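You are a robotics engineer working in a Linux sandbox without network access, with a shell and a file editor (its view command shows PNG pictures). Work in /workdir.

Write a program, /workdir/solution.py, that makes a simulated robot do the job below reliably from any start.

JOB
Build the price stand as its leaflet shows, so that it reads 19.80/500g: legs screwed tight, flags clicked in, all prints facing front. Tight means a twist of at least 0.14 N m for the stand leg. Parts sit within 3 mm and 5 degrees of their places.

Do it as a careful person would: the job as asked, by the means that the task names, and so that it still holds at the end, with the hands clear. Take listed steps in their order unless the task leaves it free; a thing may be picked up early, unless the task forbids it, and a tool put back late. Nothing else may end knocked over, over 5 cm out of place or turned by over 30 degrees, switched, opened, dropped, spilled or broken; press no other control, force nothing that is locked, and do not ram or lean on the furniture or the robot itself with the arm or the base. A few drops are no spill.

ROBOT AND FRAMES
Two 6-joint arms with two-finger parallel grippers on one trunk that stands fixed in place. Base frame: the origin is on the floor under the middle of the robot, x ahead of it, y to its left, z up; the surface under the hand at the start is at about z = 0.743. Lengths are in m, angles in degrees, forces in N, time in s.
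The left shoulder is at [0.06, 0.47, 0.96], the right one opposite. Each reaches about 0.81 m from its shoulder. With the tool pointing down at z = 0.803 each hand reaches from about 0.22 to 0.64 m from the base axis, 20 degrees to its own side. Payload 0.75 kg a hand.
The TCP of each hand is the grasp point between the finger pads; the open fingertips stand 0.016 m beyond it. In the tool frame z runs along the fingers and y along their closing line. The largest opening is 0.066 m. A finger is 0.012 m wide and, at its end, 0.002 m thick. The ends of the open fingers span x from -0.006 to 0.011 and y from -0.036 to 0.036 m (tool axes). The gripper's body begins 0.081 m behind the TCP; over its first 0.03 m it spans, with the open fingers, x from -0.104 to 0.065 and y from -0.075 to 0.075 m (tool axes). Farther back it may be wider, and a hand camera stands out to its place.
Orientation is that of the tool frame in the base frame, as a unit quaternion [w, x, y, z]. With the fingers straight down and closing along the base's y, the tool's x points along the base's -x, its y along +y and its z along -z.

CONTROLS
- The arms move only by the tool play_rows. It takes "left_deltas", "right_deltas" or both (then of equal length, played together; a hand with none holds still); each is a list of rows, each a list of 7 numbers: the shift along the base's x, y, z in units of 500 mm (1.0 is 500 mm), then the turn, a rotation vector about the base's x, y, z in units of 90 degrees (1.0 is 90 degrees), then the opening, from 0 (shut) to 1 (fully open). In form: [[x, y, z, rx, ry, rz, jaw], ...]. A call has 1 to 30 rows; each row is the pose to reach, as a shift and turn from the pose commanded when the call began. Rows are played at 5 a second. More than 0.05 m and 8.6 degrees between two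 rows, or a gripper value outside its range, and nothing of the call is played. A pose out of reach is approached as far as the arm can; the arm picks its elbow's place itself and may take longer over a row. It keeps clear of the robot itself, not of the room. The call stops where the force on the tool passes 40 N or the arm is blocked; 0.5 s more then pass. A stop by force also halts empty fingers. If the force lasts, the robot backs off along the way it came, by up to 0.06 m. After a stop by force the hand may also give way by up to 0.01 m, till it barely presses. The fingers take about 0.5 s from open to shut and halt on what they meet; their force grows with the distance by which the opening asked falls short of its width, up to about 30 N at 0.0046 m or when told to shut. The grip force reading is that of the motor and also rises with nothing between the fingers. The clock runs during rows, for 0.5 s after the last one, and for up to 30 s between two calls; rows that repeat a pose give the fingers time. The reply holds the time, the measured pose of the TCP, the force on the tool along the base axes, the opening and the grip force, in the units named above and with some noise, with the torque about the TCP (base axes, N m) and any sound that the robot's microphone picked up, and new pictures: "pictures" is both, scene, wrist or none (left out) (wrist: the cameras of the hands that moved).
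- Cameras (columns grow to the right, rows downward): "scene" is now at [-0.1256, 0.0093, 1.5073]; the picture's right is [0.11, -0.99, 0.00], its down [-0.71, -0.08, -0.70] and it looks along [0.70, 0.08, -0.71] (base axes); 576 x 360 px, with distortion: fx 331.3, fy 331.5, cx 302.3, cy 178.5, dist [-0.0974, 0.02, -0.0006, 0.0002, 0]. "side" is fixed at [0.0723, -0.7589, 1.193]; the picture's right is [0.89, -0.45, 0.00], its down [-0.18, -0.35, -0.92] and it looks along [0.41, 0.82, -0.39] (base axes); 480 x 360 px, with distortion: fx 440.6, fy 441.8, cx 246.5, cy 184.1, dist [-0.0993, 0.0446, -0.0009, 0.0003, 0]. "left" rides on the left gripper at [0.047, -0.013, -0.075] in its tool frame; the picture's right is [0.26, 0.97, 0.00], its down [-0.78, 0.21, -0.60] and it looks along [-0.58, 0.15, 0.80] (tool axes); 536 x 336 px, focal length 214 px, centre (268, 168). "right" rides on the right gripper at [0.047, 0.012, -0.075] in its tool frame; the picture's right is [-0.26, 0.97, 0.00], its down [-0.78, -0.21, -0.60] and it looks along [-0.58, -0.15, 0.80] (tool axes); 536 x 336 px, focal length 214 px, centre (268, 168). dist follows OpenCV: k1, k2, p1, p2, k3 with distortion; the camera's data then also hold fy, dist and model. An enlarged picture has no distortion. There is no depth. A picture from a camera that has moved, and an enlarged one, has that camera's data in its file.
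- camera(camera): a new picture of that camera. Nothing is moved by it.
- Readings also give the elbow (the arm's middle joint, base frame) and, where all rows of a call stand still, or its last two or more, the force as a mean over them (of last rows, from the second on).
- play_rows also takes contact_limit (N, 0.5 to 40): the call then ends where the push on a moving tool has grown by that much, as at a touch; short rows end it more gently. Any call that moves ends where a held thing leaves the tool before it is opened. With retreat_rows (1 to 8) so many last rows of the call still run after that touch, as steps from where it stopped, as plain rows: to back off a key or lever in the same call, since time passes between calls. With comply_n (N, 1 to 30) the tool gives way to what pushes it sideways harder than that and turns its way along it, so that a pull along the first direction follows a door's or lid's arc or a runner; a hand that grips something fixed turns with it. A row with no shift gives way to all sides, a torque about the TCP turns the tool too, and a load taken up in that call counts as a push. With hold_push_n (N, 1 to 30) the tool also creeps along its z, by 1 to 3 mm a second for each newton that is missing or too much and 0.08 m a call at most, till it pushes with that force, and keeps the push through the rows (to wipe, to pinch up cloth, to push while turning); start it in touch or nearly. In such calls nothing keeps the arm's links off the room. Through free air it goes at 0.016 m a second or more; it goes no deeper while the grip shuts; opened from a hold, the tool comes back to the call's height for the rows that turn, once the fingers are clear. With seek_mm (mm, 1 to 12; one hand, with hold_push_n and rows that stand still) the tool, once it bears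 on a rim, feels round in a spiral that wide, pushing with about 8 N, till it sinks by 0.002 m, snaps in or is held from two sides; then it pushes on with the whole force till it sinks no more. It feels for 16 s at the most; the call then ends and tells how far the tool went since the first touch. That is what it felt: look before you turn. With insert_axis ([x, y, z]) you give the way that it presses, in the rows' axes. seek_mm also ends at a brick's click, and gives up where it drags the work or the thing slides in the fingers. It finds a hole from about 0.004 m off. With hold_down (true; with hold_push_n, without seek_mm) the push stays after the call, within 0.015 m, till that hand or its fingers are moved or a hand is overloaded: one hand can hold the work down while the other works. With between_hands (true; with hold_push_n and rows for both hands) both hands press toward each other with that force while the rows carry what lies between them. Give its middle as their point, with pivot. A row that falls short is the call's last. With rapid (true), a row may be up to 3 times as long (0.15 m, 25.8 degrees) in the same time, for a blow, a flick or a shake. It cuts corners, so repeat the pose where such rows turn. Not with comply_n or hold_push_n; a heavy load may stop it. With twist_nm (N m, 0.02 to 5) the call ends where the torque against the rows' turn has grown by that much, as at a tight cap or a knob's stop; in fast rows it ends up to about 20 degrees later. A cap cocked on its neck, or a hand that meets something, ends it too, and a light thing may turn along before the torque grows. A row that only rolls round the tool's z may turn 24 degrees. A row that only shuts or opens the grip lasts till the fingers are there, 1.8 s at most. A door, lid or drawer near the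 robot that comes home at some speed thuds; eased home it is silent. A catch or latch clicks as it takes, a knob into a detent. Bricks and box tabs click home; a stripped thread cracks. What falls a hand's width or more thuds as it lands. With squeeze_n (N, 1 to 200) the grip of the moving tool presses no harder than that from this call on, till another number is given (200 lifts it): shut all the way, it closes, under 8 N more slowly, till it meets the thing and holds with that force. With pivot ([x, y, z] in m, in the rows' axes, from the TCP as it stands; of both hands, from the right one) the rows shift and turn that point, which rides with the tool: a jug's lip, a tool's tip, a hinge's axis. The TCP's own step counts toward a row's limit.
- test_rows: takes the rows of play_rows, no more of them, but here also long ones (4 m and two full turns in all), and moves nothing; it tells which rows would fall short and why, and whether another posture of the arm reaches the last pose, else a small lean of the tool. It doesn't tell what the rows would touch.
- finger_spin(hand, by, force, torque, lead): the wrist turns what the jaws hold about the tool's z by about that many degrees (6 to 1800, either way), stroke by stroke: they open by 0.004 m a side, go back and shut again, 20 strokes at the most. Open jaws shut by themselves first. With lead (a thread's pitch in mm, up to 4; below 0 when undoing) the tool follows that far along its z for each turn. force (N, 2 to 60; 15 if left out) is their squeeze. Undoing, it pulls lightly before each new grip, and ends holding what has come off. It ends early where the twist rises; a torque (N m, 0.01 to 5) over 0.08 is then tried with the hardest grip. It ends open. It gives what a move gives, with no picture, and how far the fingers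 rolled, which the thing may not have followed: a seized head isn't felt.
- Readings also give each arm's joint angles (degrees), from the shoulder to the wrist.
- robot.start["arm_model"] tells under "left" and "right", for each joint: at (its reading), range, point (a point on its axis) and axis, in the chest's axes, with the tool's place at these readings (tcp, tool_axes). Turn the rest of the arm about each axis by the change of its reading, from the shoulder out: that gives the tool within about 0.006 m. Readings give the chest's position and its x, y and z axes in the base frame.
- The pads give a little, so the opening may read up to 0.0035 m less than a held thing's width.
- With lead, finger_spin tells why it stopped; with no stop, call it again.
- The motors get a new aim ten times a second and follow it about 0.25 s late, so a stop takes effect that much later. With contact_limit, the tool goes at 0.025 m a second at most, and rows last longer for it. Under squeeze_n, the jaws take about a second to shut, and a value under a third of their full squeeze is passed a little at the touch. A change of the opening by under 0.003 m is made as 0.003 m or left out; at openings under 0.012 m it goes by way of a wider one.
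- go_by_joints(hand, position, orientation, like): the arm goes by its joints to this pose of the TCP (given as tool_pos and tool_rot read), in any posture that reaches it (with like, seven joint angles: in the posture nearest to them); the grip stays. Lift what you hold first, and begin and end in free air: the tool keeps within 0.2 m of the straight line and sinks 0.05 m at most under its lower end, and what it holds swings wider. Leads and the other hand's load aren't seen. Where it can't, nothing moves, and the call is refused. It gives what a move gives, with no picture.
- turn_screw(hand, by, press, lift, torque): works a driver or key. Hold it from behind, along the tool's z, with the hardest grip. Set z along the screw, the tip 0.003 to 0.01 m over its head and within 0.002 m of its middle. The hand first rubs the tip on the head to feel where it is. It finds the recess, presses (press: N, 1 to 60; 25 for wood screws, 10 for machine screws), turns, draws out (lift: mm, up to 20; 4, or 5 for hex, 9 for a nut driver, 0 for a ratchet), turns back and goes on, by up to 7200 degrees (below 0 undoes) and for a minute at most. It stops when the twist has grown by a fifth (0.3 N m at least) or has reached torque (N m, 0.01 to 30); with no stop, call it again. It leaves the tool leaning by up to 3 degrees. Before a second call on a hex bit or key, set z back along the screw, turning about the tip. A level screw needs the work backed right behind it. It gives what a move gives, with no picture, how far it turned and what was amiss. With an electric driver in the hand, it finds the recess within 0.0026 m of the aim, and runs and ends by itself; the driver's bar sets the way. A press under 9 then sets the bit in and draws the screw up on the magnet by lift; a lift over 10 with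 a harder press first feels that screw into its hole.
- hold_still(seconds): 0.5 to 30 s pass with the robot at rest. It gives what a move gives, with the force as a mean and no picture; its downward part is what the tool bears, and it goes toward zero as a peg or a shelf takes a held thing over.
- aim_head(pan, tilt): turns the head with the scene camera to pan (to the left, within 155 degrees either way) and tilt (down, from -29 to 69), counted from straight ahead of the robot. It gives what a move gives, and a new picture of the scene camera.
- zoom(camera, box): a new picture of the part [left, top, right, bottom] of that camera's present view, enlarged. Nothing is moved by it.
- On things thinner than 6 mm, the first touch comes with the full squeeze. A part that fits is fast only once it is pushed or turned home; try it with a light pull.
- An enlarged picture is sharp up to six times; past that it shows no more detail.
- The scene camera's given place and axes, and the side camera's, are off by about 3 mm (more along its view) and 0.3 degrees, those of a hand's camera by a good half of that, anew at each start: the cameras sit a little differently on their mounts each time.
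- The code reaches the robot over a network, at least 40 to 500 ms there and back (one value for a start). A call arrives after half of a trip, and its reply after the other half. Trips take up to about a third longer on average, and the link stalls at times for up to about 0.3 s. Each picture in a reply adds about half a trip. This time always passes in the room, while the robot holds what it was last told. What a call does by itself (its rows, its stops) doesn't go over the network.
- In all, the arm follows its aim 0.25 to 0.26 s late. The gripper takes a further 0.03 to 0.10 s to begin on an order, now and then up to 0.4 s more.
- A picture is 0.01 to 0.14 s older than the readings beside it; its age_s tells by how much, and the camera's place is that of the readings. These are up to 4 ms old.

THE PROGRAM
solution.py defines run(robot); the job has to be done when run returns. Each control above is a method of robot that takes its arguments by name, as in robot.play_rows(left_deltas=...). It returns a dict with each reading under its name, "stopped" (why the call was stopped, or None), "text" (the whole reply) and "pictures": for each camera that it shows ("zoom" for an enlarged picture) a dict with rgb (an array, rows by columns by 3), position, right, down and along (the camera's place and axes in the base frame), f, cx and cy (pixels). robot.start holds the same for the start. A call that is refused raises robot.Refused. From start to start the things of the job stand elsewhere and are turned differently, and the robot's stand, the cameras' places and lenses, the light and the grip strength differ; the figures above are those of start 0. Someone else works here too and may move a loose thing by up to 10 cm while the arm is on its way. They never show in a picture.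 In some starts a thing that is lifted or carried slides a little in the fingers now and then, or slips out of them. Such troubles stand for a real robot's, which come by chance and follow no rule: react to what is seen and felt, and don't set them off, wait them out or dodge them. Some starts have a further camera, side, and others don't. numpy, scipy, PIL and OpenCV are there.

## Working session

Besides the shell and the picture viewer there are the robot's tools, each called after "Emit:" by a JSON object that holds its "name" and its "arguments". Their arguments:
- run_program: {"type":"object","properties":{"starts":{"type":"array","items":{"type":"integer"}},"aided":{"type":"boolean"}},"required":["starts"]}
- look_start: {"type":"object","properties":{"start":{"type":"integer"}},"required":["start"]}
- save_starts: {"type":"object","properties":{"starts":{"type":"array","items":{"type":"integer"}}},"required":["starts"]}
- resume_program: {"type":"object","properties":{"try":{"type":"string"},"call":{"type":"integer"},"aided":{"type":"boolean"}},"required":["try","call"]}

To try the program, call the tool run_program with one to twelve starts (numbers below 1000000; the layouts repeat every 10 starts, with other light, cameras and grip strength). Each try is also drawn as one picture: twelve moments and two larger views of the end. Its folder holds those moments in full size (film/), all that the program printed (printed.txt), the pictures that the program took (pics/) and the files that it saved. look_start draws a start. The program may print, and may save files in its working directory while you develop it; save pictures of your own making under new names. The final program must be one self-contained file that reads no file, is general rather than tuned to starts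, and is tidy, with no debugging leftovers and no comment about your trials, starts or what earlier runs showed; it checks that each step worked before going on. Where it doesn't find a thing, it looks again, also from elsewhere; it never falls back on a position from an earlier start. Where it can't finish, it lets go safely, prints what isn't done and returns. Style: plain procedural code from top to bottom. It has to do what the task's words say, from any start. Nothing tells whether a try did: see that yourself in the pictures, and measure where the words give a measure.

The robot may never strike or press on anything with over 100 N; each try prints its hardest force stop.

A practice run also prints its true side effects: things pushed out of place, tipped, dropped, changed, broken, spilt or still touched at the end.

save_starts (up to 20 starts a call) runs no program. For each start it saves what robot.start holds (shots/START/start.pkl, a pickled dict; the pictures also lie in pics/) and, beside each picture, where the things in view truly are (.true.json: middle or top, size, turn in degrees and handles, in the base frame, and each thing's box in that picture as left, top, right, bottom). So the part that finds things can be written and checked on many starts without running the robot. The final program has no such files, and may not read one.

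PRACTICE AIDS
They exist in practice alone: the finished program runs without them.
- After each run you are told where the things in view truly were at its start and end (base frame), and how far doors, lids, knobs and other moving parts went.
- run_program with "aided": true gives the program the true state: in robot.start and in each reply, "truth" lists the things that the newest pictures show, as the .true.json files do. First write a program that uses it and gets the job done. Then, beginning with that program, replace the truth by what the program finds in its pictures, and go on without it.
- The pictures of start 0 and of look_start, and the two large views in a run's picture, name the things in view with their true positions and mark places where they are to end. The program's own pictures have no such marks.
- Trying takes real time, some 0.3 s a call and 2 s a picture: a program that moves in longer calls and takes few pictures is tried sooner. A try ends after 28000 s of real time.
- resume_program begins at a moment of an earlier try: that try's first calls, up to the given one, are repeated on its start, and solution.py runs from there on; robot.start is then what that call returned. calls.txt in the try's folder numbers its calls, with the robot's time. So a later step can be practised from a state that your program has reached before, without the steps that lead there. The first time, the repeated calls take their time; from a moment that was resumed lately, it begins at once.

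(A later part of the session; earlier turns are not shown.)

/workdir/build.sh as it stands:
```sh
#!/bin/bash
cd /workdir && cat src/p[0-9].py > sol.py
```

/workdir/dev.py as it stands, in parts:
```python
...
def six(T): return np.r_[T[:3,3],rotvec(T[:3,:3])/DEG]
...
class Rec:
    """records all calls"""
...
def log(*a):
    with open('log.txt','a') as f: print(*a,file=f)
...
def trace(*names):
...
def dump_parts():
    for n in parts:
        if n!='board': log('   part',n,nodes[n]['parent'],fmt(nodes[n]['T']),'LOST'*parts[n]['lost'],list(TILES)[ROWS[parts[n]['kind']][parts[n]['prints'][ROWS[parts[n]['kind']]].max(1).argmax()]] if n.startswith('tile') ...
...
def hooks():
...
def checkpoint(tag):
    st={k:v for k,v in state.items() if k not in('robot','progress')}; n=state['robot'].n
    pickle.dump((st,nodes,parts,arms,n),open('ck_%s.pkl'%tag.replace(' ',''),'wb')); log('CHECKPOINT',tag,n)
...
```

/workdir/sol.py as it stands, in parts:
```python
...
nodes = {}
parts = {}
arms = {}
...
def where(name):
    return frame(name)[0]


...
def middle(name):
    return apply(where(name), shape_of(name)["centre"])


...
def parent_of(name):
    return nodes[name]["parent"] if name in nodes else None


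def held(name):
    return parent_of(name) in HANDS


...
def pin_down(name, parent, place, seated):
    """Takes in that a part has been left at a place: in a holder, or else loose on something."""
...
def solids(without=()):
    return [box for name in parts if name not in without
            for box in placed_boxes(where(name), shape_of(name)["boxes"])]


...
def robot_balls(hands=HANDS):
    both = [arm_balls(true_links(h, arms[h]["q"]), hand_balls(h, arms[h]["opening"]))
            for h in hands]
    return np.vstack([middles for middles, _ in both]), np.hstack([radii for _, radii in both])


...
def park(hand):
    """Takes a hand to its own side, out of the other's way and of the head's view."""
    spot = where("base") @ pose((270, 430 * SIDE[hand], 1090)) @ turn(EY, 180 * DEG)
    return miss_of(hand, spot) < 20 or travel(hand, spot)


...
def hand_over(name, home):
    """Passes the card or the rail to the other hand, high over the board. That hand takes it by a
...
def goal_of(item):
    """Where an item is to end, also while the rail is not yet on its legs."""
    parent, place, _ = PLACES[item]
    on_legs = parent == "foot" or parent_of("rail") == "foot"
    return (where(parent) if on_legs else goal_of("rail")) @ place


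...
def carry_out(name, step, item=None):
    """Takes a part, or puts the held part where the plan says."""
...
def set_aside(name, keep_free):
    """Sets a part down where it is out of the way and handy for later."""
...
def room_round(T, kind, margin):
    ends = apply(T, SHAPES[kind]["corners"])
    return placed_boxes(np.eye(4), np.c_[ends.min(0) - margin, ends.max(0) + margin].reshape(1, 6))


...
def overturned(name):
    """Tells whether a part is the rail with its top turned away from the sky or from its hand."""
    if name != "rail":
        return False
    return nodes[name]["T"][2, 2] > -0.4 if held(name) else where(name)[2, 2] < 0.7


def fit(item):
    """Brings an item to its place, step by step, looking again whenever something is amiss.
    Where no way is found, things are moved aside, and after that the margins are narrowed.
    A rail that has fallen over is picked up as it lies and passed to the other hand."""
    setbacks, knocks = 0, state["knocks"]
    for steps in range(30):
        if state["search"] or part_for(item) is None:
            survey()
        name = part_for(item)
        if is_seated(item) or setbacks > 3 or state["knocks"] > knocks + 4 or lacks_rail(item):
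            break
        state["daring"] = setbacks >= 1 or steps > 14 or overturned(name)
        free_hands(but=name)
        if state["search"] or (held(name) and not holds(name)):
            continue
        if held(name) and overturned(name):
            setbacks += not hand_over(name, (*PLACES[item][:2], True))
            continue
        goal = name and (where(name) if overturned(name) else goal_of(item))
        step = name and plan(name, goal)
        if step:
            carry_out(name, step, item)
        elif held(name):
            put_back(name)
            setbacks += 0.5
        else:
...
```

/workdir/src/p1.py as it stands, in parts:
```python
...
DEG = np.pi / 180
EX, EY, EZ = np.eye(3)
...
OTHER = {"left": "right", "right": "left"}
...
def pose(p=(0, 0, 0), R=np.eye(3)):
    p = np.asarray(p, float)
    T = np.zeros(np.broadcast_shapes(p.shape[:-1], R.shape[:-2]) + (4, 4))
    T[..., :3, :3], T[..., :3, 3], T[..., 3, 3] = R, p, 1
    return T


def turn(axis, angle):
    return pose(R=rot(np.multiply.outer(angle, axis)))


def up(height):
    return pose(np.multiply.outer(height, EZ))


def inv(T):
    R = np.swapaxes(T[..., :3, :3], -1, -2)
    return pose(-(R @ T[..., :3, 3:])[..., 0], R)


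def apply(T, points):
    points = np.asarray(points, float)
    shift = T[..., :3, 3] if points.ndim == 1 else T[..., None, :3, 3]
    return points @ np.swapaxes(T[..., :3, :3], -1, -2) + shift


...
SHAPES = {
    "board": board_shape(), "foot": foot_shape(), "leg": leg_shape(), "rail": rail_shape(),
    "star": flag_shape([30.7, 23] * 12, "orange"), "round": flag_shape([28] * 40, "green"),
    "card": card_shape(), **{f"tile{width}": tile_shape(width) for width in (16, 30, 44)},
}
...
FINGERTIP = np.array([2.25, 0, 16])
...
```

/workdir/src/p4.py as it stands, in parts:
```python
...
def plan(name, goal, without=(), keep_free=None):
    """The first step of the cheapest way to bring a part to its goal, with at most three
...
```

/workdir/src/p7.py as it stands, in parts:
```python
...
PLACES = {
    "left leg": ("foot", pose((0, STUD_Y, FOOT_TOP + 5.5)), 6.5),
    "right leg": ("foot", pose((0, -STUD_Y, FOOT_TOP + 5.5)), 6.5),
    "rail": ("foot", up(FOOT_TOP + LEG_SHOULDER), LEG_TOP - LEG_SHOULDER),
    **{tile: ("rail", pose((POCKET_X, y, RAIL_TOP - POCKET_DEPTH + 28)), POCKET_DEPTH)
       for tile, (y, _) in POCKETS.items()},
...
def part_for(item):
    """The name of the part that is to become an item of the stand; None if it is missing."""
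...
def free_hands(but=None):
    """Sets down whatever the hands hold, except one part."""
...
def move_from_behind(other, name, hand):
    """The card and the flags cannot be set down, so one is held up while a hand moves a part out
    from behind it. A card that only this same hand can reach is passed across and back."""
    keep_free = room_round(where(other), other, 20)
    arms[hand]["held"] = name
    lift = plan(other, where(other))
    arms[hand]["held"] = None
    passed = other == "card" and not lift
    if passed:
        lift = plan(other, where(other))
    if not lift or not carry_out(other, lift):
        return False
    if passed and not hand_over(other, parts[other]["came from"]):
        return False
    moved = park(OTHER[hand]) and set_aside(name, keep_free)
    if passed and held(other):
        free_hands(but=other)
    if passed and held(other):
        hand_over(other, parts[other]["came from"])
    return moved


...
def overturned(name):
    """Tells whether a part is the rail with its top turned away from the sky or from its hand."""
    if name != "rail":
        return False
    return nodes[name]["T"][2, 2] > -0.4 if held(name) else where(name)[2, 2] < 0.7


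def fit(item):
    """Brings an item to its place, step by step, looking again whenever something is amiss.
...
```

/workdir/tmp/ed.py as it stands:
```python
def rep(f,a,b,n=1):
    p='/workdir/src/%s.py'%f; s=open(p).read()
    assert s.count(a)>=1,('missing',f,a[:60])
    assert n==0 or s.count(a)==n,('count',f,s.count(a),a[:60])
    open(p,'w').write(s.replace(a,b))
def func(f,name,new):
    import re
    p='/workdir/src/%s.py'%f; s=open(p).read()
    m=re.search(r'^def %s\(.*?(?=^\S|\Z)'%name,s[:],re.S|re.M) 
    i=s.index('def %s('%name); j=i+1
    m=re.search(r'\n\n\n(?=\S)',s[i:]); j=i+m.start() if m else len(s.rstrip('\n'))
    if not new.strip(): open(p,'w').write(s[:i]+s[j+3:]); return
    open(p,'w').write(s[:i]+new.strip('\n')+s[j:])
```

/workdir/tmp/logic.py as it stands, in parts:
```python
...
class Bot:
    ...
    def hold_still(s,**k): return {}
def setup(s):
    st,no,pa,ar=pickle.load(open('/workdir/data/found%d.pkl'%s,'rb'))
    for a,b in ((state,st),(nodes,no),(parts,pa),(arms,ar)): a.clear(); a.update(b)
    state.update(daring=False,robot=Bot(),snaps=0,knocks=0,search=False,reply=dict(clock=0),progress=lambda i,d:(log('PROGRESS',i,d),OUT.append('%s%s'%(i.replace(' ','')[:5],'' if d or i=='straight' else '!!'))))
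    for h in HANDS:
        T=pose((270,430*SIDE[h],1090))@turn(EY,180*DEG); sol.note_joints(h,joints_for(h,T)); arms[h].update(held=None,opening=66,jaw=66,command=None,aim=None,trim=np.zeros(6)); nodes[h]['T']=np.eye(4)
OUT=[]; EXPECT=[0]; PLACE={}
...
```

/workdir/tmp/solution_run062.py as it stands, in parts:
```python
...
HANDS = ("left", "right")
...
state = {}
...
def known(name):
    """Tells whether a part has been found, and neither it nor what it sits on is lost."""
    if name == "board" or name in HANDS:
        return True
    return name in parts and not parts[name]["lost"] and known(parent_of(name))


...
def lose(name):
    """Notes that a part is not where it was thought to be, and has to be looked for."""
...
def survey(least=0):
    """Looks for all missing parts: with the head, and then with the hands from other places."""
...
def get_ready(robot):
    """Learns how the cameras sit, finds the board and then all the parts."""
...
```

```bash
cd /workdir && cat > tmp/e.py <<'EOF'
from ed import *
rep('p7','''nodes[name]["T"][2, 2] > -0.4 if''','''nodes[name]["T"][2, 2] > -0.2 if''')
rep('p7','''        free_hands(but=other)
    if passed and held(other):
        hand_over''','''        free_hands(but=other)
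    if passed and held(other):
        hand_over''')
EOF
cd tmp && python3 e.py; cd ..; grep -n "def move_from_behind" -A24 src/p7.py
cat > tmp/rr.py <<'EOF'
"""dry run: rail fallen over at random places, legs on"""
sys_path=__import__('sys').path.insert(0,'/workdir/tmp')
from logic import *
_ho=sol.hand_over
def ho(n,home):
    g=inv(nodes[n]['T']); r=_ho(n,home); 
    t=inv(nodes[n]['T']) if n in nodes else g
    OUT.append('HO%d(g y%.0f z%s; t y%.0f z%s)'%(r,apply(g,FINGERTIP)[1],g[:3,2].round(1),apply(t,FINGERTIP)[1],t[:3,2].round(1))); return r
sol.hand_over=ho
_sj=sol.set_jaw
def sj(h,o,**k):
    if o>0 and arms[OTHER[h]]['held'] and parent_of('rail')==OTHER[h] and np.linalg.norm(where(h)[:3,3]-middle('rail'))<90:
        a,ra=robot_balls([h]); b,rb=robot_balls([OTHER[h]]); d=np.linalg.norm(a[:,None]-b,axis=2)-ra[:,None]-rb
        big=(ra[:,None]>45)|(rb>45)
        OUT.append('gap%.0f/%.0f'%(d.min(),d[big].min()))
    _sj(h,o,**k)
sol.set_jaw=sj
for seed in range(int(sys.argv[1]),int(sys.argv[2])):
    r=np.random.default_rng(seed); s=30+seed%10
    os.makedirs('/workdir/tmp/w/rr%d'%seed,exist_ok=True); os.chdir('/workdir/tmp/w/rr%d'%seed); open('log.txt','w'); setup(s); OUT.clear(); t=time.time()
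    for it in ('left leg','right leg'):
        n=part_for(it); pin_down(n,'foot',up(-5)@PLACES[it][1],True); nodes[n]['T']=up(-5)@PLACES[it][1]
    old=where('rail'); C=SHAPES['rail']['centre']; others=solids(['rail'])
    dense=np.array([(x,y,z) for x in (-19,0,19) for y in np.linspace(-150,150,61) for z in (0,17,34)])
    for k in range(5000):
        roll=r.choice([90,-90,180]); slope=r.choice([0,0,3,-3,6,-6]); yaw=r.normal(0,20)+180*r.integers(2)
        T=turn(EZ,yaw*DEG)@turn(EX,slope*DEG)@turn(EY,roll*DEG)@pose(-C)
        T=pose((r.uniform(-100,100),r.uniform(-60,60),0))@T; T=up(-apply(T,dense)[:,2].min())@T
        P=apply(T,dense); depth=max((half-np.abs(apply(B,P))).min(1).max() for B,half in others)
        if depth<0.5: break
    nodes['rail']['T']=T
    try: ok=sol.fit('rail')
    except Exception: print(traceback.format_exc()[-700:]); ok=None
    print(seed,'roll',roll,'slope',slope,'yaw %.0f'%yaw,middle('rail').round() if not ok else apply(T,C).round(),ok,' '.join(OUT),'%.0fs'%(time.time()-t),flush=True)
EOF
timeout 550 ./py tmp/rr.py 0 6; cat tmp/d7.txt
```

```text
118:def move_from_behind(other, name, hand):
119-    """The card and the flags cannot be set down, so one is held up while a hand moves a part out
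120-    from behind it. A card that only this same hand can reach is passed across and back."""
121-    keep_free = room_round(where(other), other, 20)
122-    arms[hand]["held"] = name
123-    lift = plan(other, where(other))
124-    arms[hand]["held"] = None
125-    passed = other == "card" and not lift
126-    if passed:
127-        lift = plan(other, where(other))
128-    if not lift or not carry_out(other, lift):
129-        return False
130-    if passed and not hand_over(other, parts[other]["came from"]):
131-        return False
132-    moved = park(OTHER[hand]) and set_aside(name, keep_free)
133-    if passed and held(other):
134-        free_hands(but=other)
135-    if passed and held(other):
136-        hand_over(other, parts[other]["came from"])
137-    return moved
138-
139-
140-def clear_way(name, goal):
141-    """Moves a loose part that keeps the hands from another part or from its goal."""
142-    for other, step in in_the_way(name, goal):
0 roll 90 slope 6 yaw 165 [73.  5. 35.] True r l gap30/134 HO1(g y45 z[ 0.9 -0.5 -0. ]; t y-1 z[ 0.  -0.2 -1. ]) rail 3s
1 roll -90 slope 0 yaw 12 [-73. -12.  19.] True l r gap18/161 HO1(g y0 z[-1.  -0.2  0. ]; t y-29 z[ 0.   0.3 -0.9]) rail 3s
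2 roll 180 slope 0 yaw -10 [-82.  12.  17.] False r r r r rail!! 10s
3 roll -90 slope 6 yaw 176 [ 95. -24.  35.] True r l gap36/153 HO1(g y45 z[-0.5 -0.9  0. ]; t y-1 z[ 0.  -0.2 -1. ]) rail 3s
4 roll -90 slope 0 yaw -18 [89. 20. 19.] False l r HO1(g y-1 z[ 0.  -0.6 -0.8]; t y-79 z[-0.   0.3 -0.9]) l HO1(g y-79 z[-0.   0.3 -0.9]; t y-1 z[ 0.  -0.6 -0.8]) l r HO1(g y-1 z[-0.  -0.6 -0.8]; t y-79 z[-0.   0.3 -0.9]) l HO1(g y-79 z[-0.   0.3 -0.9]; t y-1 z[-0.  -0.6 -0.8]) l r HO1(g y-1 z[-0.  -0.6 -0.8]; t y-79 z[ 0.   0.3 -0.9]) l HO1(g y-79 z[ 0.   0.3 -0.9]; t y-1 z[-0.  -0.6 -0.8]) l r HO1(g y-1 z[-0.  -0.6 -0.8]; t y-79 z[-0.   0.3 -0.9]) l HO1(g y-79 z[-0.   0.3 -0.9]; t y-1 z[ 0.  -0.6 -0.8]) rail!! 62s
5 roll -90 slope 0 yaw -11 [-91. -54.  19.] True r l gap40/193 HO1(g y-45 z[-0.9  0.3  0. ]; t y-2 z[-0.  -0.8 -0.6]) rail 4s
```

```bash
cd /workdir && head -60 tmp/w/rr2/log.txt | cut -c1-220; cat tmp/d7.txt
```

```text
# 0 t=0 fit rail
## 0 t=0 plan rail [-81.6  12.   34.   16.4 179.3  -0. ]
## 0 plan -> None cpu 1
## 0 t=0 clear_way rail [-81.6  12.   34.   16.4 179.3  -0. ]
### 0 t=0 plan rail [-81.6  12.   34.   16.4 179.3  -0. ] [star round tile30 7 tile30 3]
### 0 plan -> {hand=left tool=[ -89.4  -30.    33.  -115.2  138.3    0. ] width=38 cost=19.58 target=[-81.6  12.   34.   16.4 179.3  -0. ] final=True} cpu 0
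### 0 t=0 plan rail [-81.6  12.   34.   16.4 179.3  -0. ] [star]
### 0 plan -> {hand=left tool=[ -73.6   55.7   33.1 -110.1  132.2    9.6] width=38 cost=19.78 target=[-81.6  12.   34.   16.4 179.3  -0. ] final=True} cpu 0
### 0 t=0 plan star [-125.    60.1   16.4   -0.1    0.    -0.2]
### 0 plan -> {hand=right tool=[-125.    54.4  144.  -116.7 -116.2  -20.5] width=5 cost=0.32 target=[-125.    60.1   16.4   -0.1    0.    -0.2] final=True} cpu 0
### 0 t=0 grip star {hand=right tool=[-125.    54.4  144.  -116.7 -116.2  -20.5] width=5 cost=0.32 target=[-125.    60.1   16.4   -0.1    0.    -0.2] final=True} <function carry_out.<locals>.<lambda> at 0x7f6ed9fe3f60>
  move 1 right 15 miss [-0. -0. -0.] open 14.0  trim [0. 0. 0.] 
  move 2 right 5 miss [ 0.  0. -0.] open 14.0  trim [0. 0. 0.] 
  move 3 right 3 miss [ 0. -0.  0.] open 14.0  trim [0. 0. 0.] 
### 3 grip -> True cpu 0
  move 4 right 6 miss [ 0.  0. -0.] open 4.0 [-125.    60.1   51.4   -0.1    0.    -0.2] inhand [-38.1   0.  121.9 116.4 116.4  20.5] trim [0. 0. 0.] 
  move 5 right 16 miss [-0. -0.  0.] open 4.0 [-146.4 -468.1  215.9  -15.7  -15.7   89.1] inhand [-38.1   0.  121.9 116.4 116.4  20.5] trim [0. 0. 0.] 
### 5 t=18 set_aside rail [[[125.  -60.2 -81.7   0.    0.    0. ] [27.14 50.84 97.4 ]]]
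#### 5 t=18 plan rail [-24.6  -0.1  62.    0.    0.   -0. ]
#### 5 plan -> None cpu 1
### 5 set_aside -> False cpu 1
## 5 clear_way -> False cpu 1
## 5 t=18 set_aside star [[[-192.5   -0.    45.5    0.     0.     0. ] [407.5 900.   34.5]] [[-510.   -0. -430.    0.    0.    0.] [ 90. 900. 470.]] [[-427.5 -312.5 -145.     0.     0.     0. ] [172.5 587.5 185. ]] [[-42
### 5 t=18 plan star [-24.6 135.9  98.    0.    0.   -0. ]
### 5 plan -> {hand=right tool=[-184.4 -468.1  337.8    0.1 -180.     0. ] width=5 cost=6.61 target=[-125.   60.   16.    0.    0.    0.] final=False} cpu 0
### 5 t=18 put star board [-125.   60.   16.    0.    0.    0.] 12.00
  move 6 right 16 miss [0. 0. 0.] open 4.0 [-125.    60.2   48.1    0.     0.    -0. ] inhand [-38.1   0.  121.9 116.4 116.4  20.5] trim [0. 0. 0.] 
  move 7 right 4 miss [ 0. -0. -0.] open 4.0 [-125.   60.   31.   -0.    0.    0.] inhand [-38.1   0.  121.9 116.4 116.4  20.5] trim [-0. -0. -0.] 
  move 8 right 4 miss [-0. -0.  0.] open 4.0 [-125.   60.   21.   -0.    0.    0.] inhand [-38.1   0.  121.9 116.4 116.4  20.5] trim [-0. -0.  0.] 
  move 9 right 3 miss [0. 0. 0.] open 4.0 [-125.   60.   13.   -0.    0.    0.] inhand [-38.1   0.  121.9 116.4 116.4  20.5] trim [-0. -0.  0.] 
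  move 11 right 6 miss [ 0. -0.  0.] open 14.0  trim [-0. -0.  0.] 
### 11 put -> True cpu 0
## 11 set_aside -> True cpu 0
## 11 t=35 plan rail [-81.6  12.   34.   16.4 179.3  -0. ]
## 11 plan -> None cpu 1
## 11 t=35 clear_way rail [-81.6  12.   34.   16.4 179.3  -0. ]
### 11 t=35 plan rail [-81.6  12.   34.   16.4 179.3  -0. ] [star round tile30 7 tile30 3]
### 11 plan -> {hand=left tool=[ -89.4  -30.    33.  -115.2  138.3    0. ] width=38 cost=19.58 target=[-81.6  12.   34.   16.4 179.3  -0. ] final=True} cpu 0
### 11 t=35 plan rail [-81.6  12.   34.   16.4 179.3  -0. ] [star]
### 11 plan -> {hand=left tool=[ -73.6   55.7   33.1 -110.1  132.2    9.6] width=38 cost=19.78 target=[-81.6  12.   34.   16.4 179.3  -0. ] final=True} cpu 0
### 11 t=35 plan star [-125.   60.   16.    0.    0.    0.]
### 11 plan -> {hand=right tool=[-125.    54.1  143.6 -116.4 -116.4  -20.5] width=5 cost=0.32 target=[-125.   60.   16.    0.    0.    0.] final=True} cpu 0
### 11 t=35 grip star {hand=right tool=[-125.    54.1  143.6 -116.4 -116.4  -20.5] width=5 cost=0.32 target=[-125.   60.   16.    0.    0.    0.] final=True} <function carry_out.<locals>.<lambda> at 0x7f6ed9fe3f60>
  move 12 right 1 miss [ 0.  0. -0.] open 14.0  trim [0. 0. 0.] 
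  move 13 right 5 miss [ 0.  0. -0.] open 14.0  trim [-0. -0. -0.] 
  move 14 right 3 miss [-0. -0.  0.] open 14.0  trim [0. 0. 0.] 
### 14 grip -> True cpu 0
  move 15 right 6 miss [-0. -0.  0.] open 4.0 [-125.   60.   51.    0.   -0.   -0.] inhand [-38.1   0.  121.9 116.4 116.4  20.5] trim [0. 0. 0.] 
  move 16 right 16 miss [ 0. -0.  0.] open 4.0 [-146.4 -468.1  215.9  -15.7  -15.7   89.1] inhand [-38.1   0.  121.9 116.4 116.4  20.5] trim [0. 0. 0.] 
### 16 t=50 set_aside rail [[[125.  -60.  -81.4   0.    0.    0. ] [27.   50.7  97.35]]]
#### 16 t=50 plan rail [-24.6  -0.1  62.    0.    0.   -0. ]
#### 16 plan -> None cpu 1
### 16 set_aside -> False cpu 1
## 16 clear_way -> False cpu 1
## 16 t=50 set_aside star [[[-192.5   -0.    45.5    0.     0.     0. ] [407.5 900.   34.5]] [[-510.   -0. -430.    0.    0.    0.] [ 90. 900. 470.]] [[-427.5 -312.5 -145.     0.     0.     0. ] [172.5 587.5 185. ]] [[-4
### 16 t=50 plan star [-24.6 135.9  98.    0.    0.   -0. ]
### 16 plan -> {hand=right tool=[-184.4 -468.1  337.8    0.1 -180.     0. ] width=5 cost=6.61 target=[-125.   60.   16.    0.    0.    0.] final=False} cpu 0
### 16 t=50 put star board [-125.   60.   16.    0.    0.    0.] 12.00
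  move 17 right 16 miss [ 0.  0. -0.] open 4.0 [-125.    60.2   48.1    0.     0.    -0. ] inhand [-38.1   0.  121.9 116.4 116.4  20.5] trim [0. 0. 0.] 
  move 18 right 4 miss [0. 0. 0.] open 4.0 [-125.   60.   31.   -0.    0.    0.] inhand [-38.1   0.  121.9 116.4 116.4  20.5] trim [ 0. -0.  0.] 
```

```bash
cd /workdir && cat > tmp/e.py <<'EOF'
from ed import *
func('p7','move_from_behind','''def lift_by(hand, name):
    """The step by which this hand can lift a part from where it is; None if it cannot."""
    other = arms[OTHER[hand]]
    load, other["held"] = other["held"], name
    step = plan(name, where(name))
    other["held"] = load
    return step


def move_from_behind(other, name, hand):
    """The card and the flags cannot be set down, so one is held up while a hand moves a part out
    from behind it. A card that only this same hand can reach is passed across and back."""
    keep_free, lift = room_round(where(other), other, 20), lift_by(OTHER[hand], other)
    passed = other == "card" and not lift and not overturned(name)
    if not lift and (passed or overturned(name)):
        lift = lift_by(hand, other)
    if not lift or not carry_out(other, lift):
        return False
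    if passed and not hand_over(other, parts[other]["came from"]):
        return False
    hand = OTHER[parent_of(other)]
    if not park(OTHER[hand]):
        return False
    if overturned(name):
        lift = lift_by(hand, name)
        return bool(lift) and carry_out(name, lift) and park(hand)
    moved = set_aside(name, keep_free)
    if passed and held(other):
        free_hands(but=other)
    if passed and held(other):
        hand_over(other, parts[other]["came from"])
    return moved
''')
EOF
cd tmp && python3 e.py; cd ..; cat tmp/d7.txt; timeout 570 ./py tmp/rr.py 2 40 | cut -c1-230
```

```text
scene {} missing ['tile30'] weak ['card/boa 0.99/0.75/1.57', 'leg/lyi 0.92/0.78/1.58', 'leg/lyi 0.82/0.62/1.34']
left camera {'card': np.float64(0.72)} missing ['tile30'] weak []
right camera {} missing ['tile30'] weak []
left camera {} missing [] weak []
30 yuan:0/0/25 one:0/0/3 nine:0/1/8 point:0/0/16 eight:0/0/1 zero:1/1/5 weight:0/0/6 three:0/0/12 five:0/0/12 seven:0/0/23 36s
scene {} missing [] weak ['card/boa 1.00/0.84/1.61', 'leg/lyi 0.86/0.73/1.47', 'leg/lyi 0.89/0.74/1.51']
left camera {'board': np.float64(0.75), 'card': np.float64(0.57), 'leg 0': np.float64(0.6)} missing [] weak []
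right camera {'board': np.float64(0.74), 'card': np.float64(0.73)} missing [] weak []
left camera {} missing [] weak []
37 yuan:0/0/5 one:1/0/13 nine:0/0/1 point:0/0/15 eight:0/1/4 zero:4/0/3 weight:0/0/6 three:0/0/12 five:0/0/11 seven:0/0/24 38s
scene {} missing [] weak ['card/boa 1.00/0.80/1.60', 'leg/lyi 0.90/0.74/1.52', 'leg/lyi 0.89/0.76/1.53']
left camera {'leg 0': np.float64(0.65)} missing [] weak []
right camera {} missing [] weak []
left camera {} missing [] weak []
38 yuan:0/0/5 one:0/0/3 nine:0/0/0 point:0/0/15 eight:0/0/5 zero:0/17/22 weight:0/0/7 three:0/0/12 five:0/0/12 seven:0/0/24 41s
2 roll 180 slope 0 yaw -10 [-82.  12.  17.] True r l r gap34/178 HO1(g y45 z[0.  0.2 1. ]; t y2 z[ 0.   0.8 -0.6]) rail 4s
3 roll -90 slope 6 yaw 176 [ 95. -24.  35.] True r l gap36/145 HO1(g y45 z[-0.5 -0.9  0. ]; t y-1 z[ 0.  -0.2 -1. ]) rail 3s
4 roll -90 slope 0 yaw -18 [89. 20. 19.] False l l l l rail!! 14s
5 roll -90 slope 0 yaw -11 [-91. -54.  19.] True r l gap40/201 HO1(g y-45 z[-0.9  0.3  0. ]; t y-2 z[-0.  -0.8 -0.6]) rail 6s
6 roll -90 slope 0 yaw 186 [-98.  57.  19.] True l r gap25/157 HO1(g y-45 z[-0.9  0.3 -0. ]; t y1 z[ 0.   0.2 -1. ]) rail 3s
7 roll 180 slope 0 yaw 181 [64. 36. 17.] True l r gap30/181 HO1(g y-45 z[-0.   0.6  0.8]; t y2 z[-0.   0.5 -0.9]) rail 3s
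8 roll 90 slope 0 yaw 1 [13. 25. 19.] True l OUT[24.  0.] r gap32/131 HO1(g y-45 z[ 0.9 -0.3 -0. ]; t y29 z[-0.  -0.5 -0.9]) r r rail 9s
9 roll -90 slope -6 yaw 5 [56. 26. 35.] True l r gap35/149 HO1(g y45 z[-1.  0.  0.]; t y2 z[-0.   0.6 -0.8]) rail 2s
10 roll 180 slope 0 yaw 17 [68. -9. 17.] True l r gap20/203 HO1(g y-2 z[-0.  -0.6  0.8]; t y-27 z[ 0.   0.9 -0.5]) rail 7s
11 roll 90 slope 6 yaw -5 [68. -4. 35.] True r l gap41/199 HO1(g y-45 z[ 0.8  0.6 -0. ]; t y-1 z[-0.  -0.3 -0.9]) rail 1s
12 roll 90 slope 0 yaw 192 [89. 51. 19.] True l r gap34/138 HO1(g y-45 z[0.9 0.3 0. ]; t y31 z[-0.   0.3 -0.9]) rail 3s
13 roll 180 slope -3 yaw -11 [89. 45. 25.] True l r l gap35/196 HO1(g y2 z[0.  0.8 0.6]; t y45 z[ 0.  -0.2 -1. ]) rail 4s
14 roll 180 slope 0 yaw 181 [43. -4. 17.] True l OUT[-0. -8.] r gap29/127 HO1(g y-45 z[0. 0. 1.]; t y32 z[ 0.   0.6 -0.8]) rail 3s
15 roll 90 slope -3 yaw 184 [ 57. -17.  27.] True r l gap37/169 HO1(g y45 z[ 0.8 -0.6  0. ]; t y-0 z[ 0. -0. -1.]) T? T? T? r OUT[8. 0.] rail 2s
16 roll 90 slope 3 yaw 11 [ 60. -38.  27.] True l r gap39/189 HO1(g y45 z[ 0.8 -0.6 -0. ]; t y1 z[-0.   0.2 -1. ]) rail 1s
17 roll 90 slope 0 yaw -1 [-83.  60.  19.] True l OUT[-4. -7.] r gap35/187 HO1(g y45 z[ 0.9 -0.3  0. ]; t y1 z[ 0.   0.3 -0.9]) rail 2s
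18 roll 180 slope 6 yaw 168 [47. 14. 33.] True l r gap16/192 HO1(g y1 z[0.  0.3 0.9]; t y-28 z[-0.   0.8 -0.6]) rail 2s
19 roll -90 slope 0 yaw -4 [-87.  39.  19.] True l r gap42/208 HO1(g y45 z[-0.9 -0.5 -0. ]; t y2 z[-0.   0.6 -0.8]) rail 2s
20 roll 90 slope 0 yaw -17 [ 63. -59.  19.] True r l gap38/169 HO1(g y-45 z[ 1.   0.2 -0. ]; t y-2 z[ 0.  -0.5 -0.9]) rail 2s
21 roll 180 slope 6 yaw 192 [ 99. -35.  33.] True r l r gap13/132 HO1(g y2 z[0.  0.8 0.6]; t y-45 z[-0.   0.6 -0.8]) rail 5s
22 roll 90 slope 0 yaw 199 [ 67. -54.  19.] True l OUT[16.  0.] r gap27/134 HO1(g y-45 z[0.9 0.5 0. ]; t y16 z[-0.   0.3 -0.9]) rail 4s
23 roll 90 slope 0 yaw 182 [61.  0. 19.] True l r gap34/160 HO1(g y-45 z[ 0.8  0.6 -0. ]; t y1 z[-0.   0.2 -1. ]) rail 4s
24 roll 90 slope 6 yaw 176 [-94.  36.  35.] True l r gap33/177 HO1(g y-45 z[0.8 0.6 0. ]; t y0 z[ 0.  0. -1.]) T? T? T? l OUT[8. 0.] rail 3s
25 roll -90 slope 0 yaw -11 [-72.  21.  19.] True l r l gap34/142 HO1(g y-45 z[-0.9 -0.3 -0. ]; t y45 z[-0.  -0.9 -0.5]) rail 4s
26 roll 90 slope 0 yaw 181 [92.  2. 19.] True r l r gap32/161 HO1(g y-45 z[0.8 0.6 0. ]; t y1 z[ 0.   0.2 -1. ]) rail 8s
27 roll 90 slope -3 yaw 196 [ 71. -33.  27.] True l r gap33/149 HO1(g y-45 z[ 0.6  0.8 -0. ]; t y1 z[ 0.   0.2 -1. ]) rail 3s
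28 roll 180 slope -6 yaw -0 [90.  4. 33.] False rail!! 53s
29 roll 90 slope 0 yaw -7 [97. 43. 19.] False l l l l rail!! 16s
30 roll 180 slope -3 yaw -0 [ 80. -13.  25.] True r l gap35/180 HO1(g y-27 z[0.  0.9 0.5]; t y14 z[ 0.  -0.2 -1. ]) rail 2s
31 roll 180 slope 0 yaw 175 [99.  9. 17.] True l r l gap34/177 HO1(g y13 z[ 0.  -0.6  0.8]; t y-45 z[-0.  -0.5 -0.9]) rail 4s
32 roll -90 slope 0 yaw -11 [ 92. -41.  19.] True r OUT[-4.  7.] l gap36/157 HO1(g y-45 z[-0.9  0.5  0. ]; t y0 z[ 0. -0. -1.]) rail 3s
33 roll 90 slope 0 yaw 8 [ 61. -58.  19.] True r l gap37/175 HO1(g y-45 z[ 0.9  0.3 -0. ]; t y-1 z[-0.  -0.3 -0.9]) rail 2s
34 roll 90 slope 0 yaw 181 [80.  3. 19.] True l r gap33/160 HO1(g y-45 z[ 0.6  0.8 -0. ]; t y1 z[ 0.   0.2 -1. ]) T? T? T? l OUT[8. 0.] rail 3s
35 roll 90 slope 3 yaw 195 [ 89. -48.  27.] False r r r r rail!! 6s
36 roll 180 slope 3 yaw 187 [ 75. -30.  25.] True r l gap5/187 HO1(g y12 z[-0.  -0.9  0.5]; t y-1 z[ 0.  -0.2 -1. ]) rail 2s
37 roll -90 slope 0 yaw 150 [-51. -44.  19.] True r l gap41/151 HO1(g y-45 z[-1.  -0.2  0. ]; t y13 z[ 0.  -0.8 -0.6]) rail 4s
38 roll 90 slope 6 yaw 173 [63. -4. 35.] False rail!! 114s
39 roll 180 slope 0 yaw -12 [-84. -27.  17.] True l l l l l r l r gap29/173 HO1(g y45 z[0.  0.3 0.9]; t y2 z[ 0.   0.8 -0.6]) rail 15s
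```

```bash
cd /workdir && head -24 tmp/w/rr38/log.txt | cut -c1-200; echo; head -12 tmp/w/rr28/log.txt | cut -c1-200; echo; grep -n -B8 -A6 "TRAVEL FAILED" tmp/w/rr15/log.txt | head -50 | cut -c1-200
```

```text
# 0 t=0 fit rail
## 0 t=0 plan rail [  80.    -6.4   34.6 -125.8   14.7  126.6]
## 0 plan -> None cpu 1
## 0 t=0 clear_way rail [  80.    -6.4   34.6 -125.8   14.7  126.6]
### 0 t=0 plan rail [  80.    -6.4   34.6 -125.8   14.7  126.6] [card tile30 4 tile30 5 round]
### 0 plan -> {hand=left tool=[  70.3   51.3   41.5   98.9 -112.4   32.1] width=34 cost=22.01 target=[  80.    -6.4   34.6 -125.8   14.7  126.6] final=True} cpu 1
### 0 t=0 plan rail [  80.    -6.4   34.6 -125.8   14.7  126.6] [card]
### 0 plan -> {hand=left tool=[ 69.8  47.7  44.1 114.1 100.4 -37.1] width=34 cost=22.02 target=[  80.    -6.4   34.6 -125.8   14.7  126.6] final=True} cpu 1
### 0 t=0 plan card [140.2  -0.1   1.    0.    0.1  -0. ]
### 0 plan -> None cpu 0
### 0 t=0 plan card [140.2  -0.1   1.    0.    0.1  -0. ]
### 0 plan -> None cpu 0
### 0 t=0 plan rail [  80.    -6.4   34.6 -125.8   14.7  126.6] [tile30 4]
### 0 plan -> None cpu 1
### 0 t=0 plan rail [  80.    -6.4   34.6 -125.8   14.7  126.6] [tile30 5]
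### 0 plan -> None cpu 2
### 0 t=0 plan rail [  80.    -6.4   34.6 -125.8   14.7  126.6] [round]
### 0 plan -> None cpu 1
### 0 t=0 plan rail [  80.    -6.4   34.6 -125.8   14.7  126.6] [star]
### 0 plan -> None cpu 1
### 0 t=0 plan rail [  80.    -6.4   34.6 -125.8   14.7  126.6] [tile16]
### 0 plan -> None cpu 1
### 0 t=0 plan rail [  80.    -6.4   34.6 -125.8   14.7  126.6] [tile44]
### 0 plan -> None cpu 1

# 0 t=0 fit rail
## 0 t=0 plan rail [  90.2    5.7   49.5   -0.3 -179.7    9.4]
## 0 plan -> None cpu 1
## 0 t=0 clear_way rail [  90.2    5.7   49.5   -0.3 -179.7    9.4]
### 0 t=0 plan rail [  90.2    5.7   49.5   -0.3 -179.7    9.4] [card tile30 5 tile30 4 tile44]
### 0 plan -> {hand=left tool=[  88.8   42.7   34.6  112.6 -106.8   45.2] width=38 cost=12.90 target=[  90.2    5.7   49.5   -0.3 -179.7    9.4] final=True} cpu 0
### 0 t=0 plan rail [  90.2    5.7   49.5   -0.3 -179.7    9.4] [card]
### 0 plan -> {hand=left tool=[ 88.7  39.1  37.2 100.4 105.9 -24.6] width=38 cost=12.99 target=[  90.2    5.7   49.5   -0.3 -179.7    9.4] final=True} cpu 0
### 0 t=0 plan card [140.2  -0.1   1.    0.    0.1  -0. ]
### 0 plan -> None cpu 0
### 0 t=0 plan card [140.2  -0.1   1.    0.    0.1  -0. ]
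### 0 plan -> None cpu 0

13-  move 7 left 5 miss [ 0. -0.  0.] open 47.0  trim [ 0.  0. -0.] 
14-  move 8 left 3 miss [ 0. -0.  0.] open 47.0  trim [-0.  0. -0.] 
15-## 8 grip -> True cpu 0
16-  move 9 right 6 miss [0. 0. 0.] open 43.0  trim [ 0. -0.  0.] 
17-## 9 t=30 plan rail [-24.7   0.1  62.    0.    0.    0. ]
18-## 9 plan -> None cpu 0
19-## 9 t=30 put rail foot [ 0.  0. 62.  0.  0.  0.] 6
20-  move 10 right 10 miss [0. 0. 0.] open 43.0  trim [0. 0. 0.] 
21:  TRAVEL FAILED left [ -24.7   -2.2  122.  -127.3 -127.3    0. ]
22-## 10 put -> False cpu 0
23-## 10 t=34 put rail foot [ 0.  0. 62.  0.  0.  0.] 6
24:  TRAVEL FAILED left [ -24.7   -2.2  122.  -127.3 -127.3    0. ]
25-## 10 put -> False cpu 0
26-## 10 t=34 put rail foot [ 0.  0. 62.  0.  0.  0.] 6
27:  TRAVEL FAILED left [ -24.7   -2.2  122.  -127.3 -127.3    0. ]
28-## 10 put -> False cpu 0
29-  move 11 left 4 miss [-0.  0.  0.] open 37.0 [-120.6  138.4  207.6  -22.6   48.3  118.6] inhand [  2.3   0.   34.  127.3 127.3  -0. ] trim [0. 0. 0.] 
30-  move 12 left 25 miss [0. 0. 0.] open 37.0 [-120.9  138.5  108.1  -22.5   48.3  118.6] inhand [  2.3   0.   34.  127.3 127.3  -0. ] trim [0. 0. 0.] 
31-  move 14 left 6 miss [-0. -0.  0.] open 47.0  trim [0. 0. 0.] 
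32-## 14 t=47 plan rail [-24.7   0.1  62.    0.    0.    0. ]
33-## 14 plan -> {hand=right tool=[  0.   -2.2  96.  127.3 127.3  -0. ] width=38 cost=0.00 target=[-24.7   0.1  62.    0.    0.    0. ] final=True} cpu 0
```

```bash
cd /workdir && cat > tmp/e.py <<'EOF'
from ed import *
rep('p7','''def fit(item):''','''def right_rail():
    """Passes the rail from hand to hand till one has it from the top and can put it on."""
    goal, home = goal_of("rail"), ("foot", PLACES["rail"][1], True)
    return any(hand_over("rail", home) and plan("rail", goal) for _ in range(3))


def fit(item):''')
rep('p7','''            setbacks += not hand_over(name, (*PLACES[item][:2], True))
''','''            setbacks += 0.2 if right_rail() else 2
''')
EOF
cd tmp && python3 e.py; cd ..; for s in 15 24 34; do ./py tmp/rr.py $s $((s+1)) | cut -c1-260; done; (timeout 900 ./py tmp/rr.py 40 100 > tmp/rr1.txt 2>&1 &) ; grep -n "" runs/045_start238/log.txt | sed -n '/put rail/,+60p' | cut -c1-170 | head -70
```

```text
15 roll 90 slope -3 yaw 184 [ 57. -17.  27.] True r l gap37/170 HO1(g y45 z[ 0.8 -0.6  0. ]; t y-0 z[ 0. -0. -1.]) r gap36/100 HO1(g y-0 z[ 0. -0. -1.]; t y45 z[ 0.  -0.9 -0.5]) r rail 8s
24 roll 90 slope 6 yaw 176 [-94.  36.  35.] True l r gap33/173 HO1(g y-45 z[0.8 0.6 0. ]; t y0 z[ 0.  0. -1.]) l gap19/68 HO1(g y0 z[ 0.  0. -1.]; t y27 z[ 0.  -0.9 -0.5]) rail 6s
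34 roll 90 slope 0 yaw 181 [80.  3. 19.] True l r gap33/164 HO1(g y-45 z[ 0.6  0.8 -0. ]; t y1 z[ 0.   0.2 -1. ]) HO0(g y1 z[ 0.   0.2 -1. ]; t y1 z[ 0.   0.2 -1. ]) HO0(g y1 z[ 0.   0.2 -1. ]; t y1 z[ 0.   0.2 -1. ]) T? T? T? l OUT[8. 0.] l rail 10s
499:## 502 t=875 put rail board [-15. 150.   0.  -0.  -0. -90.] 0
500:  move 504 left 52 miss [-0.4 -1.3 -1.8] open 38.5 [-15.9 149.3  17.8   0.    0.4 -90.1] inhand [-10.7   1.3  31.2 107.1 110.3  24.6] trim [0. 0. 0.] 
501:  look 506 scene board 0.91 foot 1.00 card 0.96 star 0.86 round 0.89 leg_1 0.85 tile30_1 0.94 *rail 0.96
502:  look 507 left board 0.88 foot 0.97 leg_0 0.95 tile44 0.98 *rail 0.88
503:  move 508 left 4 miss [-1.  -0.4 -1.9] open 38.5 [-15.8 150.5   2.2  -0.1   0.3 -89.9] inhand [-10.6   1.4  31.1 107.  110.1  24.3] trim [0.4 0.8 1.3] 
504:  look 509 scene board 0.91 foot 1.00 card 1.00 star 0.87 round 0.89 leg_1 0.87 tile30_1 0.97 *rail 0.91
505:  look 510 left board 0.96 foot 0.88 leg_0 0.72 tile44 0.98 *rail 0.90
506:  move 511 left 2 miss [-0.6 -0.6 -0.4] open 38.5 [-14.8 150.   -0.7   0.2   0.  -90. ] inhand [-10.7   1.4  31.1 107.  110.   24.3] trim [0.7 0.6 1.7] 
507:  look 512 scene board 0.92 foot 1.00 star 0.84 round 0.87 leg_1 0.90 tile30_1 0.97 *rail 0.94
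508:  look 513 left board 0.94 foot 0.94 leg_0 0.66 tile44 0.98 *rail 0.87
509:### 513 t=899 let_go rail board [-15. 150.   0.  -0.  -0. -90.] False
510:  move 516 left 6 miss [ 1.3 -1.3  0.4] open 47.5  trim [0.7 0.6 1.7] 
511:  look 517 scene board 0.95 foot 1.00 card 0.94 star 0.85 round 0.90 leg_1 0.93 tile30_1 0.96 *rail 0.98
512:  look 518 left board 0.96 foot 1.00 leg_0 0.89 tile44 0.98 tile30_4 0.76 *rail 0.91
513:### 518 let_go -> None cpu 1
514:## 518 put -> True cpu 6
515:## 518 t=905 plan rail [-27.4   2.2  62.    0.    0.   -1.8]
516:## 518 plan -> {hand=left tool=[ -11.   149.8   36.3    0.2 -170.     0.1] width=38 cost=0.08 target=[-27.4   2.2  62.    0.    0.   -1.8] final=True} cpu 0
517:## 518 t=905 grip rail {hand=left tool=[ -11.   149.8   36.3    0.2 -170.     0.1] width=38 cost=0.08 target=[-27.4   2.2  62.    0.    0.   -1.8] final=True} <functi
518:  move 520 left 30 miss [ 0.4 -0.7  0.8] open 47.5  trim [0. 0. 0.] 
519:  look 522 scene board 0.93 foot 1.00 card 0.93 star 0.87 round 0.88 leg_0 0.77 leg_1 0.90 tile44 0.97 tile30_1 0.93 *rail 0.99
520:  look 523 left board 0.99 foot 0.99 card 0.78 leg_0 0.93 tile44 0.96 tile30_0 0.93 tile30_1 0.96 *rail 0.80
521:  move 524 left 5 miss [ 0.5 -0.8  3.6] open 47.5  trim [ 0.   0.3 -0.4] 
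522:  look 525 scene board 0.95 foot 1.00 card 0.91 star 0.87 round 0.90 leg_0 0.77 leg_1 0.90 tile44 0.97 tile30_1 0.93 *rail 0.98
523:  look 526 left board 0.89 foot 1.00 card 0.70 leg_0 0.91 tile30_0 0.91 tile30_1 0.94 *rail 0.90
524:  move 527 left 4 miss [-0.4  0.4 -0. ] open 47.5  trim [-0.1  0.5 -2.4] 
525:  look 528 scene board 0.95 foot 0.99 card 0.92 star 0.87 round 0.90 leg_0 0.80 leg_1 0.89 tile44 0.95 tile30_1 0.97 *rail 0.99
526:  look 529 left board 0.94 foot 1.00 leg_0 0.94 tile30_0 0.96 tile30_1 0.94 *rail 0.83
527:  move 530 left 1 miss [-0.3 -0.3 -0.3] open 47.5  trim [ 0.4  0.  -0.8] 
528:  look 531 scene board 0.95 foot 1.00 card 0.92 star 0.86 round 0.90 leg_0 0.80 leg_1 0.90 tile44 0.94 tile30_1 0.99 *rail 0.98
529:  look 532 left board 0.91 foot 1.00 leg_0 0.94 tile30_0 0.96 tile30_1 0.96 *rail 0.86
530:## 533 grip -> True cpu 2
531:  move 534 left 6 miss [-0.5  0.3 -2.6] open 37.4 [-14.7 149.9  31.4  -0.4  -0.2 -90. ] inhand [  -1.8    0.    35.8 -122.   122.   -10.7] trim [ 0.4  0.  -0.8] 
532:  look 535 scene board 0.94 foot 1.00 card 0.92 star 0.87 round 0.90 leg_0 0.75 leg_1 0.89 tile44 0.98 tile30_1 0.99 *rail 0.96
533:  look 536 left board 0.93 foot 0.98 leg_0 0.92 tile44 1.00 tile30_0 0.99 tile30_1 0.94 *rail 0.87
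534:## 536 t=928 plan rail [-27.4   2.1  62.    0.    0.   -1.8]
535:## 536 plan -> {hand=left tool=[ -10.4  150.5   67.1   -0.1 -169.9    0.6] width=38 cost=3.04 target=[-27.4   2.1  62.    0.    0.   -1.8] final=True} cpu 0
536:## 536 t=928 put rail foot [ 0.  0. 62.  0.  0.  0.] 13.00
537:   TEXT 537 stopped in row 16 (left hand): the held thing left the tool; the commanded pose is now the measured one
538:  move 537 left 22 miss [-51.5  47.6 106.5] open 0.0 [-79.1  50.6 201.2   1.8  -1.  -16.6] inhand [  -1.8    0.4   36.3 -122.3  122.5  -11.1] trim [0. 0. 0.] STOPPED
539:  TRAVEL FAILED left [ -27.3    6.6  131.   120.3 -124.4   10.9]
540:### 537 t=934 lose rail
541:## 537 put -> False cpu 1
542:## 537 t=934 survey
543:  move 539 left 11 miss [-0.3  0.8  1.5] open 0.0  trim [0. 0. 0.] 
544:  look 542 scene board 0.86 foot 0.76 round 0.27 leg_0 0.85 leg_1 0.35 tile44 0.75 tile30_1 0.91 *star 0.22
545:### 542 t=939 lose star
546:  look 543 scene board 0.76 foot 0.71 leg_0 0.67 leg_1 0.37 tile30_6 0.86 *round 0.87
547:  look 544 scene board 0.78 foot 0.72 round 0.87 leg_0 0.68 tile44 0.94 *tile30_2 0.13
548:### 544 t=939 lose tile30 2
549:  look 545 scene board 0.90 foot 0.76 card 0.72 round 0.82 leg_0 0.72 tile44 0.75 tile30_0 0.85 tile30_1 0.86 tile30_6 0.84 tile16 0.95
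550:### 547 t=939 adopt {kind=rail rest=lying mark=1.34}
551:  move 550 left 8 miss [-2.3 -0.5  1.1] open 0.0  trim [0. 0. 0.] 
552:  look 551 left board 0.97 rail 0.55 foot 0.98 card 0.77 leg_0 0.88 tile44 1.00 tile30_1 1.00
553:  move 552 left 8 miss [-0.2 -0.1  1.2] open 0.0  trim [0. 0. 0.] 
554:  move 554 right 11 miss [-0.2  0.7  4.4] open 0.0  trim [0. 0. 0.] 
555:  look 555 right board 0.94 foot 0.99 card 1.00 leg_1 0.93 tile30_6 0.97
556:  move 556 right 11 miss [ 1.7 -0.6 -0.2] open 0.0  trim [0. 0. 0.] 
557:  move 557 left 20 miss [-0.8 -1.5  5.1] open 0.0  trim [0. 0. 0.] 
558:  look 558 left board 0.93 card 0.98 tile30_5 1.00 tile30_7 0.67 tile16 0.82
559:  move 559 left 20 miss [-0.  -1.5 -0.4] open 0.0  trim [0. 0. 0.] 
```

```bash
cd /workdir && grep -n "def begin" -A32 src/p2.py; sed -n 340,352p runs/062_start291/calls.txt | cut -c1-200; sed -n 535,542p runs/045_start238/calls.txt | cut -c1-160; cat tmp/rr1.txt | cut -c1-200 | grep -v "True.*HO1[^H]*$"
```

```text
208:def begin(robot):
209-    """Sets the filter up from the first readings, with the board's place still open."""
210-    for table in (state, nodes, parts, arms):
211-        table.clear()
212-    state.update(robot=robot, cov=np.zeros((6 * NODE_LIMIT,) * 2), lens={}, snaps=0, knocks=0,
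213-                 daring=False)
214-    parts["board"] = dict(kind="board", lost=False, seated=False)
215-    add_node("base", "board", np.eye(4))
216-    for hand in HANDS:
217-        arms[hand] = dict(jaw=FULL_OPENING, held=None, command=None, aim=None, trim=np.zeros(6))
218-    note(robot.start)
219-    for hand in HANDS:
220-        picture, camera = robot.start["pictures"][hand], hand + " camera"
221-        state["lens"][camera] = picture
222-        add_node(hand + " joints", "base", np.zeros(6))
223-        nodes[hand + " joints"]["arm"] = hand
224-        at = nodes[hand + " joints"]["at"]
225-        state["cov"][at, at] = np.diag(np.radians([0.8, 0.5, 0.5, 2, 2, 2.5]) ** 2)
226-        add_node(hand, hand + " joints", np.eye(4))
227-        loosen(hand, READING_NOISE, where(hand))
228-        add_node(camera, hand, inv(read_pose(robot.start, hand)) @ camera_pose(picture))
229-        loosen(camera, LOOSE * np.repeat([2.5, 0.25], 3), where(camera))
230-
231-
232-def note_fixed_camera(name, picture):
233-    state["lens"][name] = picture
234-    add_node(name, "base", camera_pose(picture))
235-    loosen(name, LOOSE * np.array([3.5, 3.5, 6, 0.35, 0.35, 0.35]), where(name))
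236-
237-
238-# ---------------------------------------------------------------------------- solids
239-
240-def placed_boxes(T, boxes):
340 599.6 s zoom
341 601.9 s play_rows
342 602.1 s zoom
343 602.4 s zoom
344 604.1 s play_rows
345 606.8 s play_rows
346 607.0 s zoom
347 607.4 s zoom
348 610.4 s play_rows
349 611.4 s go_by_joints
350 615.6 s play_rows
351 615.8 s zoom
352 616.1 s zoom
535 928.4 s zoom
536 928.8 s zoom
537 934.3 s play_rows
538 935.1 s go_by_joints
539 938.8 s play_rows
540 939.0 s zoom
541 939.2 s zoom
542 939.5 s zoom
44 roll 180 slope 0 yaw 182 [ 94. -41.  17.] False l l l l rail!! 5s
```

```bash
cd /workdir && grep -n "class Rec" -A16 dev.py; grep -n "def hooks" -A12 dev.py; cat > tmp/x14.py <<'EOF'
import sys; sys.path.insert(0,'/workdir')
from dev import *
import traceback
def run(robot):
    hooks(); trace('hand_over','move_from_behind','right_rail','meeting_pose'); rec=Rec(robot); orig=sol.begin
    def begin(r): orig(r); state['progress']=progress
    sol.begin=begin
    pics={c: robot.camera(camera=c)['pictures'][c] for c in ('scene','left','right')}
    rec.start=dict(robot.hold_still(seconds=0.5), pictures=pics)
    _settle=sol.settle
    def settle(v,g):
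        r=_settle(v,g)
        if r and g['kind']=='rail': log('   settle',g['rest'],six(r['fit']['T']),'top',r['fit']['T'][:3,2].round(1),'front',(-r['fit']['T'][:3,0]).round(1),'sup %.2f out %.2f mark %.2f faces %.2f'%(r['fit']['support'],r['outline'],r['mark'],r['faces']))
        return r
    sol.settle=settle
    try:
        sol.get_ready(rec); checkpoint('ready')
        if 'rail' in parts: sol.lose('rail')
        sol.survey(); checkpoint('found'); print('rail',six(where('rail')) if known('rail') else None)
        print(sol.fit('rail'))
        for h in HANDS: sol.park(h)
    except Exception: log(traceback.format_exc()); print(traceback.format_exc()[-600:]); checkpoint('crash')
    dump_parts()
EOF
./build.sh; cp tmp/x14.py solution.py
```

```text
56:class Rec:
57-    """records all calls"""
58-    def __init__(s,robot): s.robot=robot; s.start=robot.start; s.Refused=robot.Refused; s.log=[]; s.n=0
59-    def __getattr__(s,name):
60-        def call(**kw):
61-            s.n+=1
62-            r=getattr(s.robot,name)(**kw)
63-            for l in r.get('text','').split('\n'):
64-                if l and not re.match(r'(left_|right_|clock|chest|head pan|(left|right) joints allow)',l) and name not in('zoom','camera','aim_head'): log('   TEXT',s.n,l[:200])
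65-            return r
66-        return call
67-    def dump(s): pickle.dump((s.start,s.log),open('log.pkl','wb'))
68-VIEWS=[]; SNAP=[True]
69-def hook_views(out='ov'):
70-    import os; os.makedirs(out,exist_ok=True); orig=sol.track_all
71-    def track_all(view,last=None):
72-        n=state['robot'].n
128:def hooks():
129-    hook_screw()
130-    hook_views(); hook_moves(); trace('way_out','survey','lose','adopt','plan','grip','put','let_go','wind','put_back','guard_rail','straighten_card','card_lean','click_flags','set_aside','clear_way','fit')
131-    orig=sol.travel
132-    def travel(*a,**k):
133-        r=orig(*a,**k)
134-        if not r: log('  TRAVEL FAILED',*map(fmt,a))
135-        return r
136-    sol.travel=travel; hook_progress(progress)
137-def checkpoint(tag):
138-    st={k:v for k,v in state.items() if k not in('robot','progress')}; n=state['robot'].n
139-    pickle.dump((st,nodes,parts,arms,n),open('ck_%s.pkl'%tag.replace(' ',''),'wb')); log('CHECKPOINT',tag,n)
140-def restore(robot,f):
```

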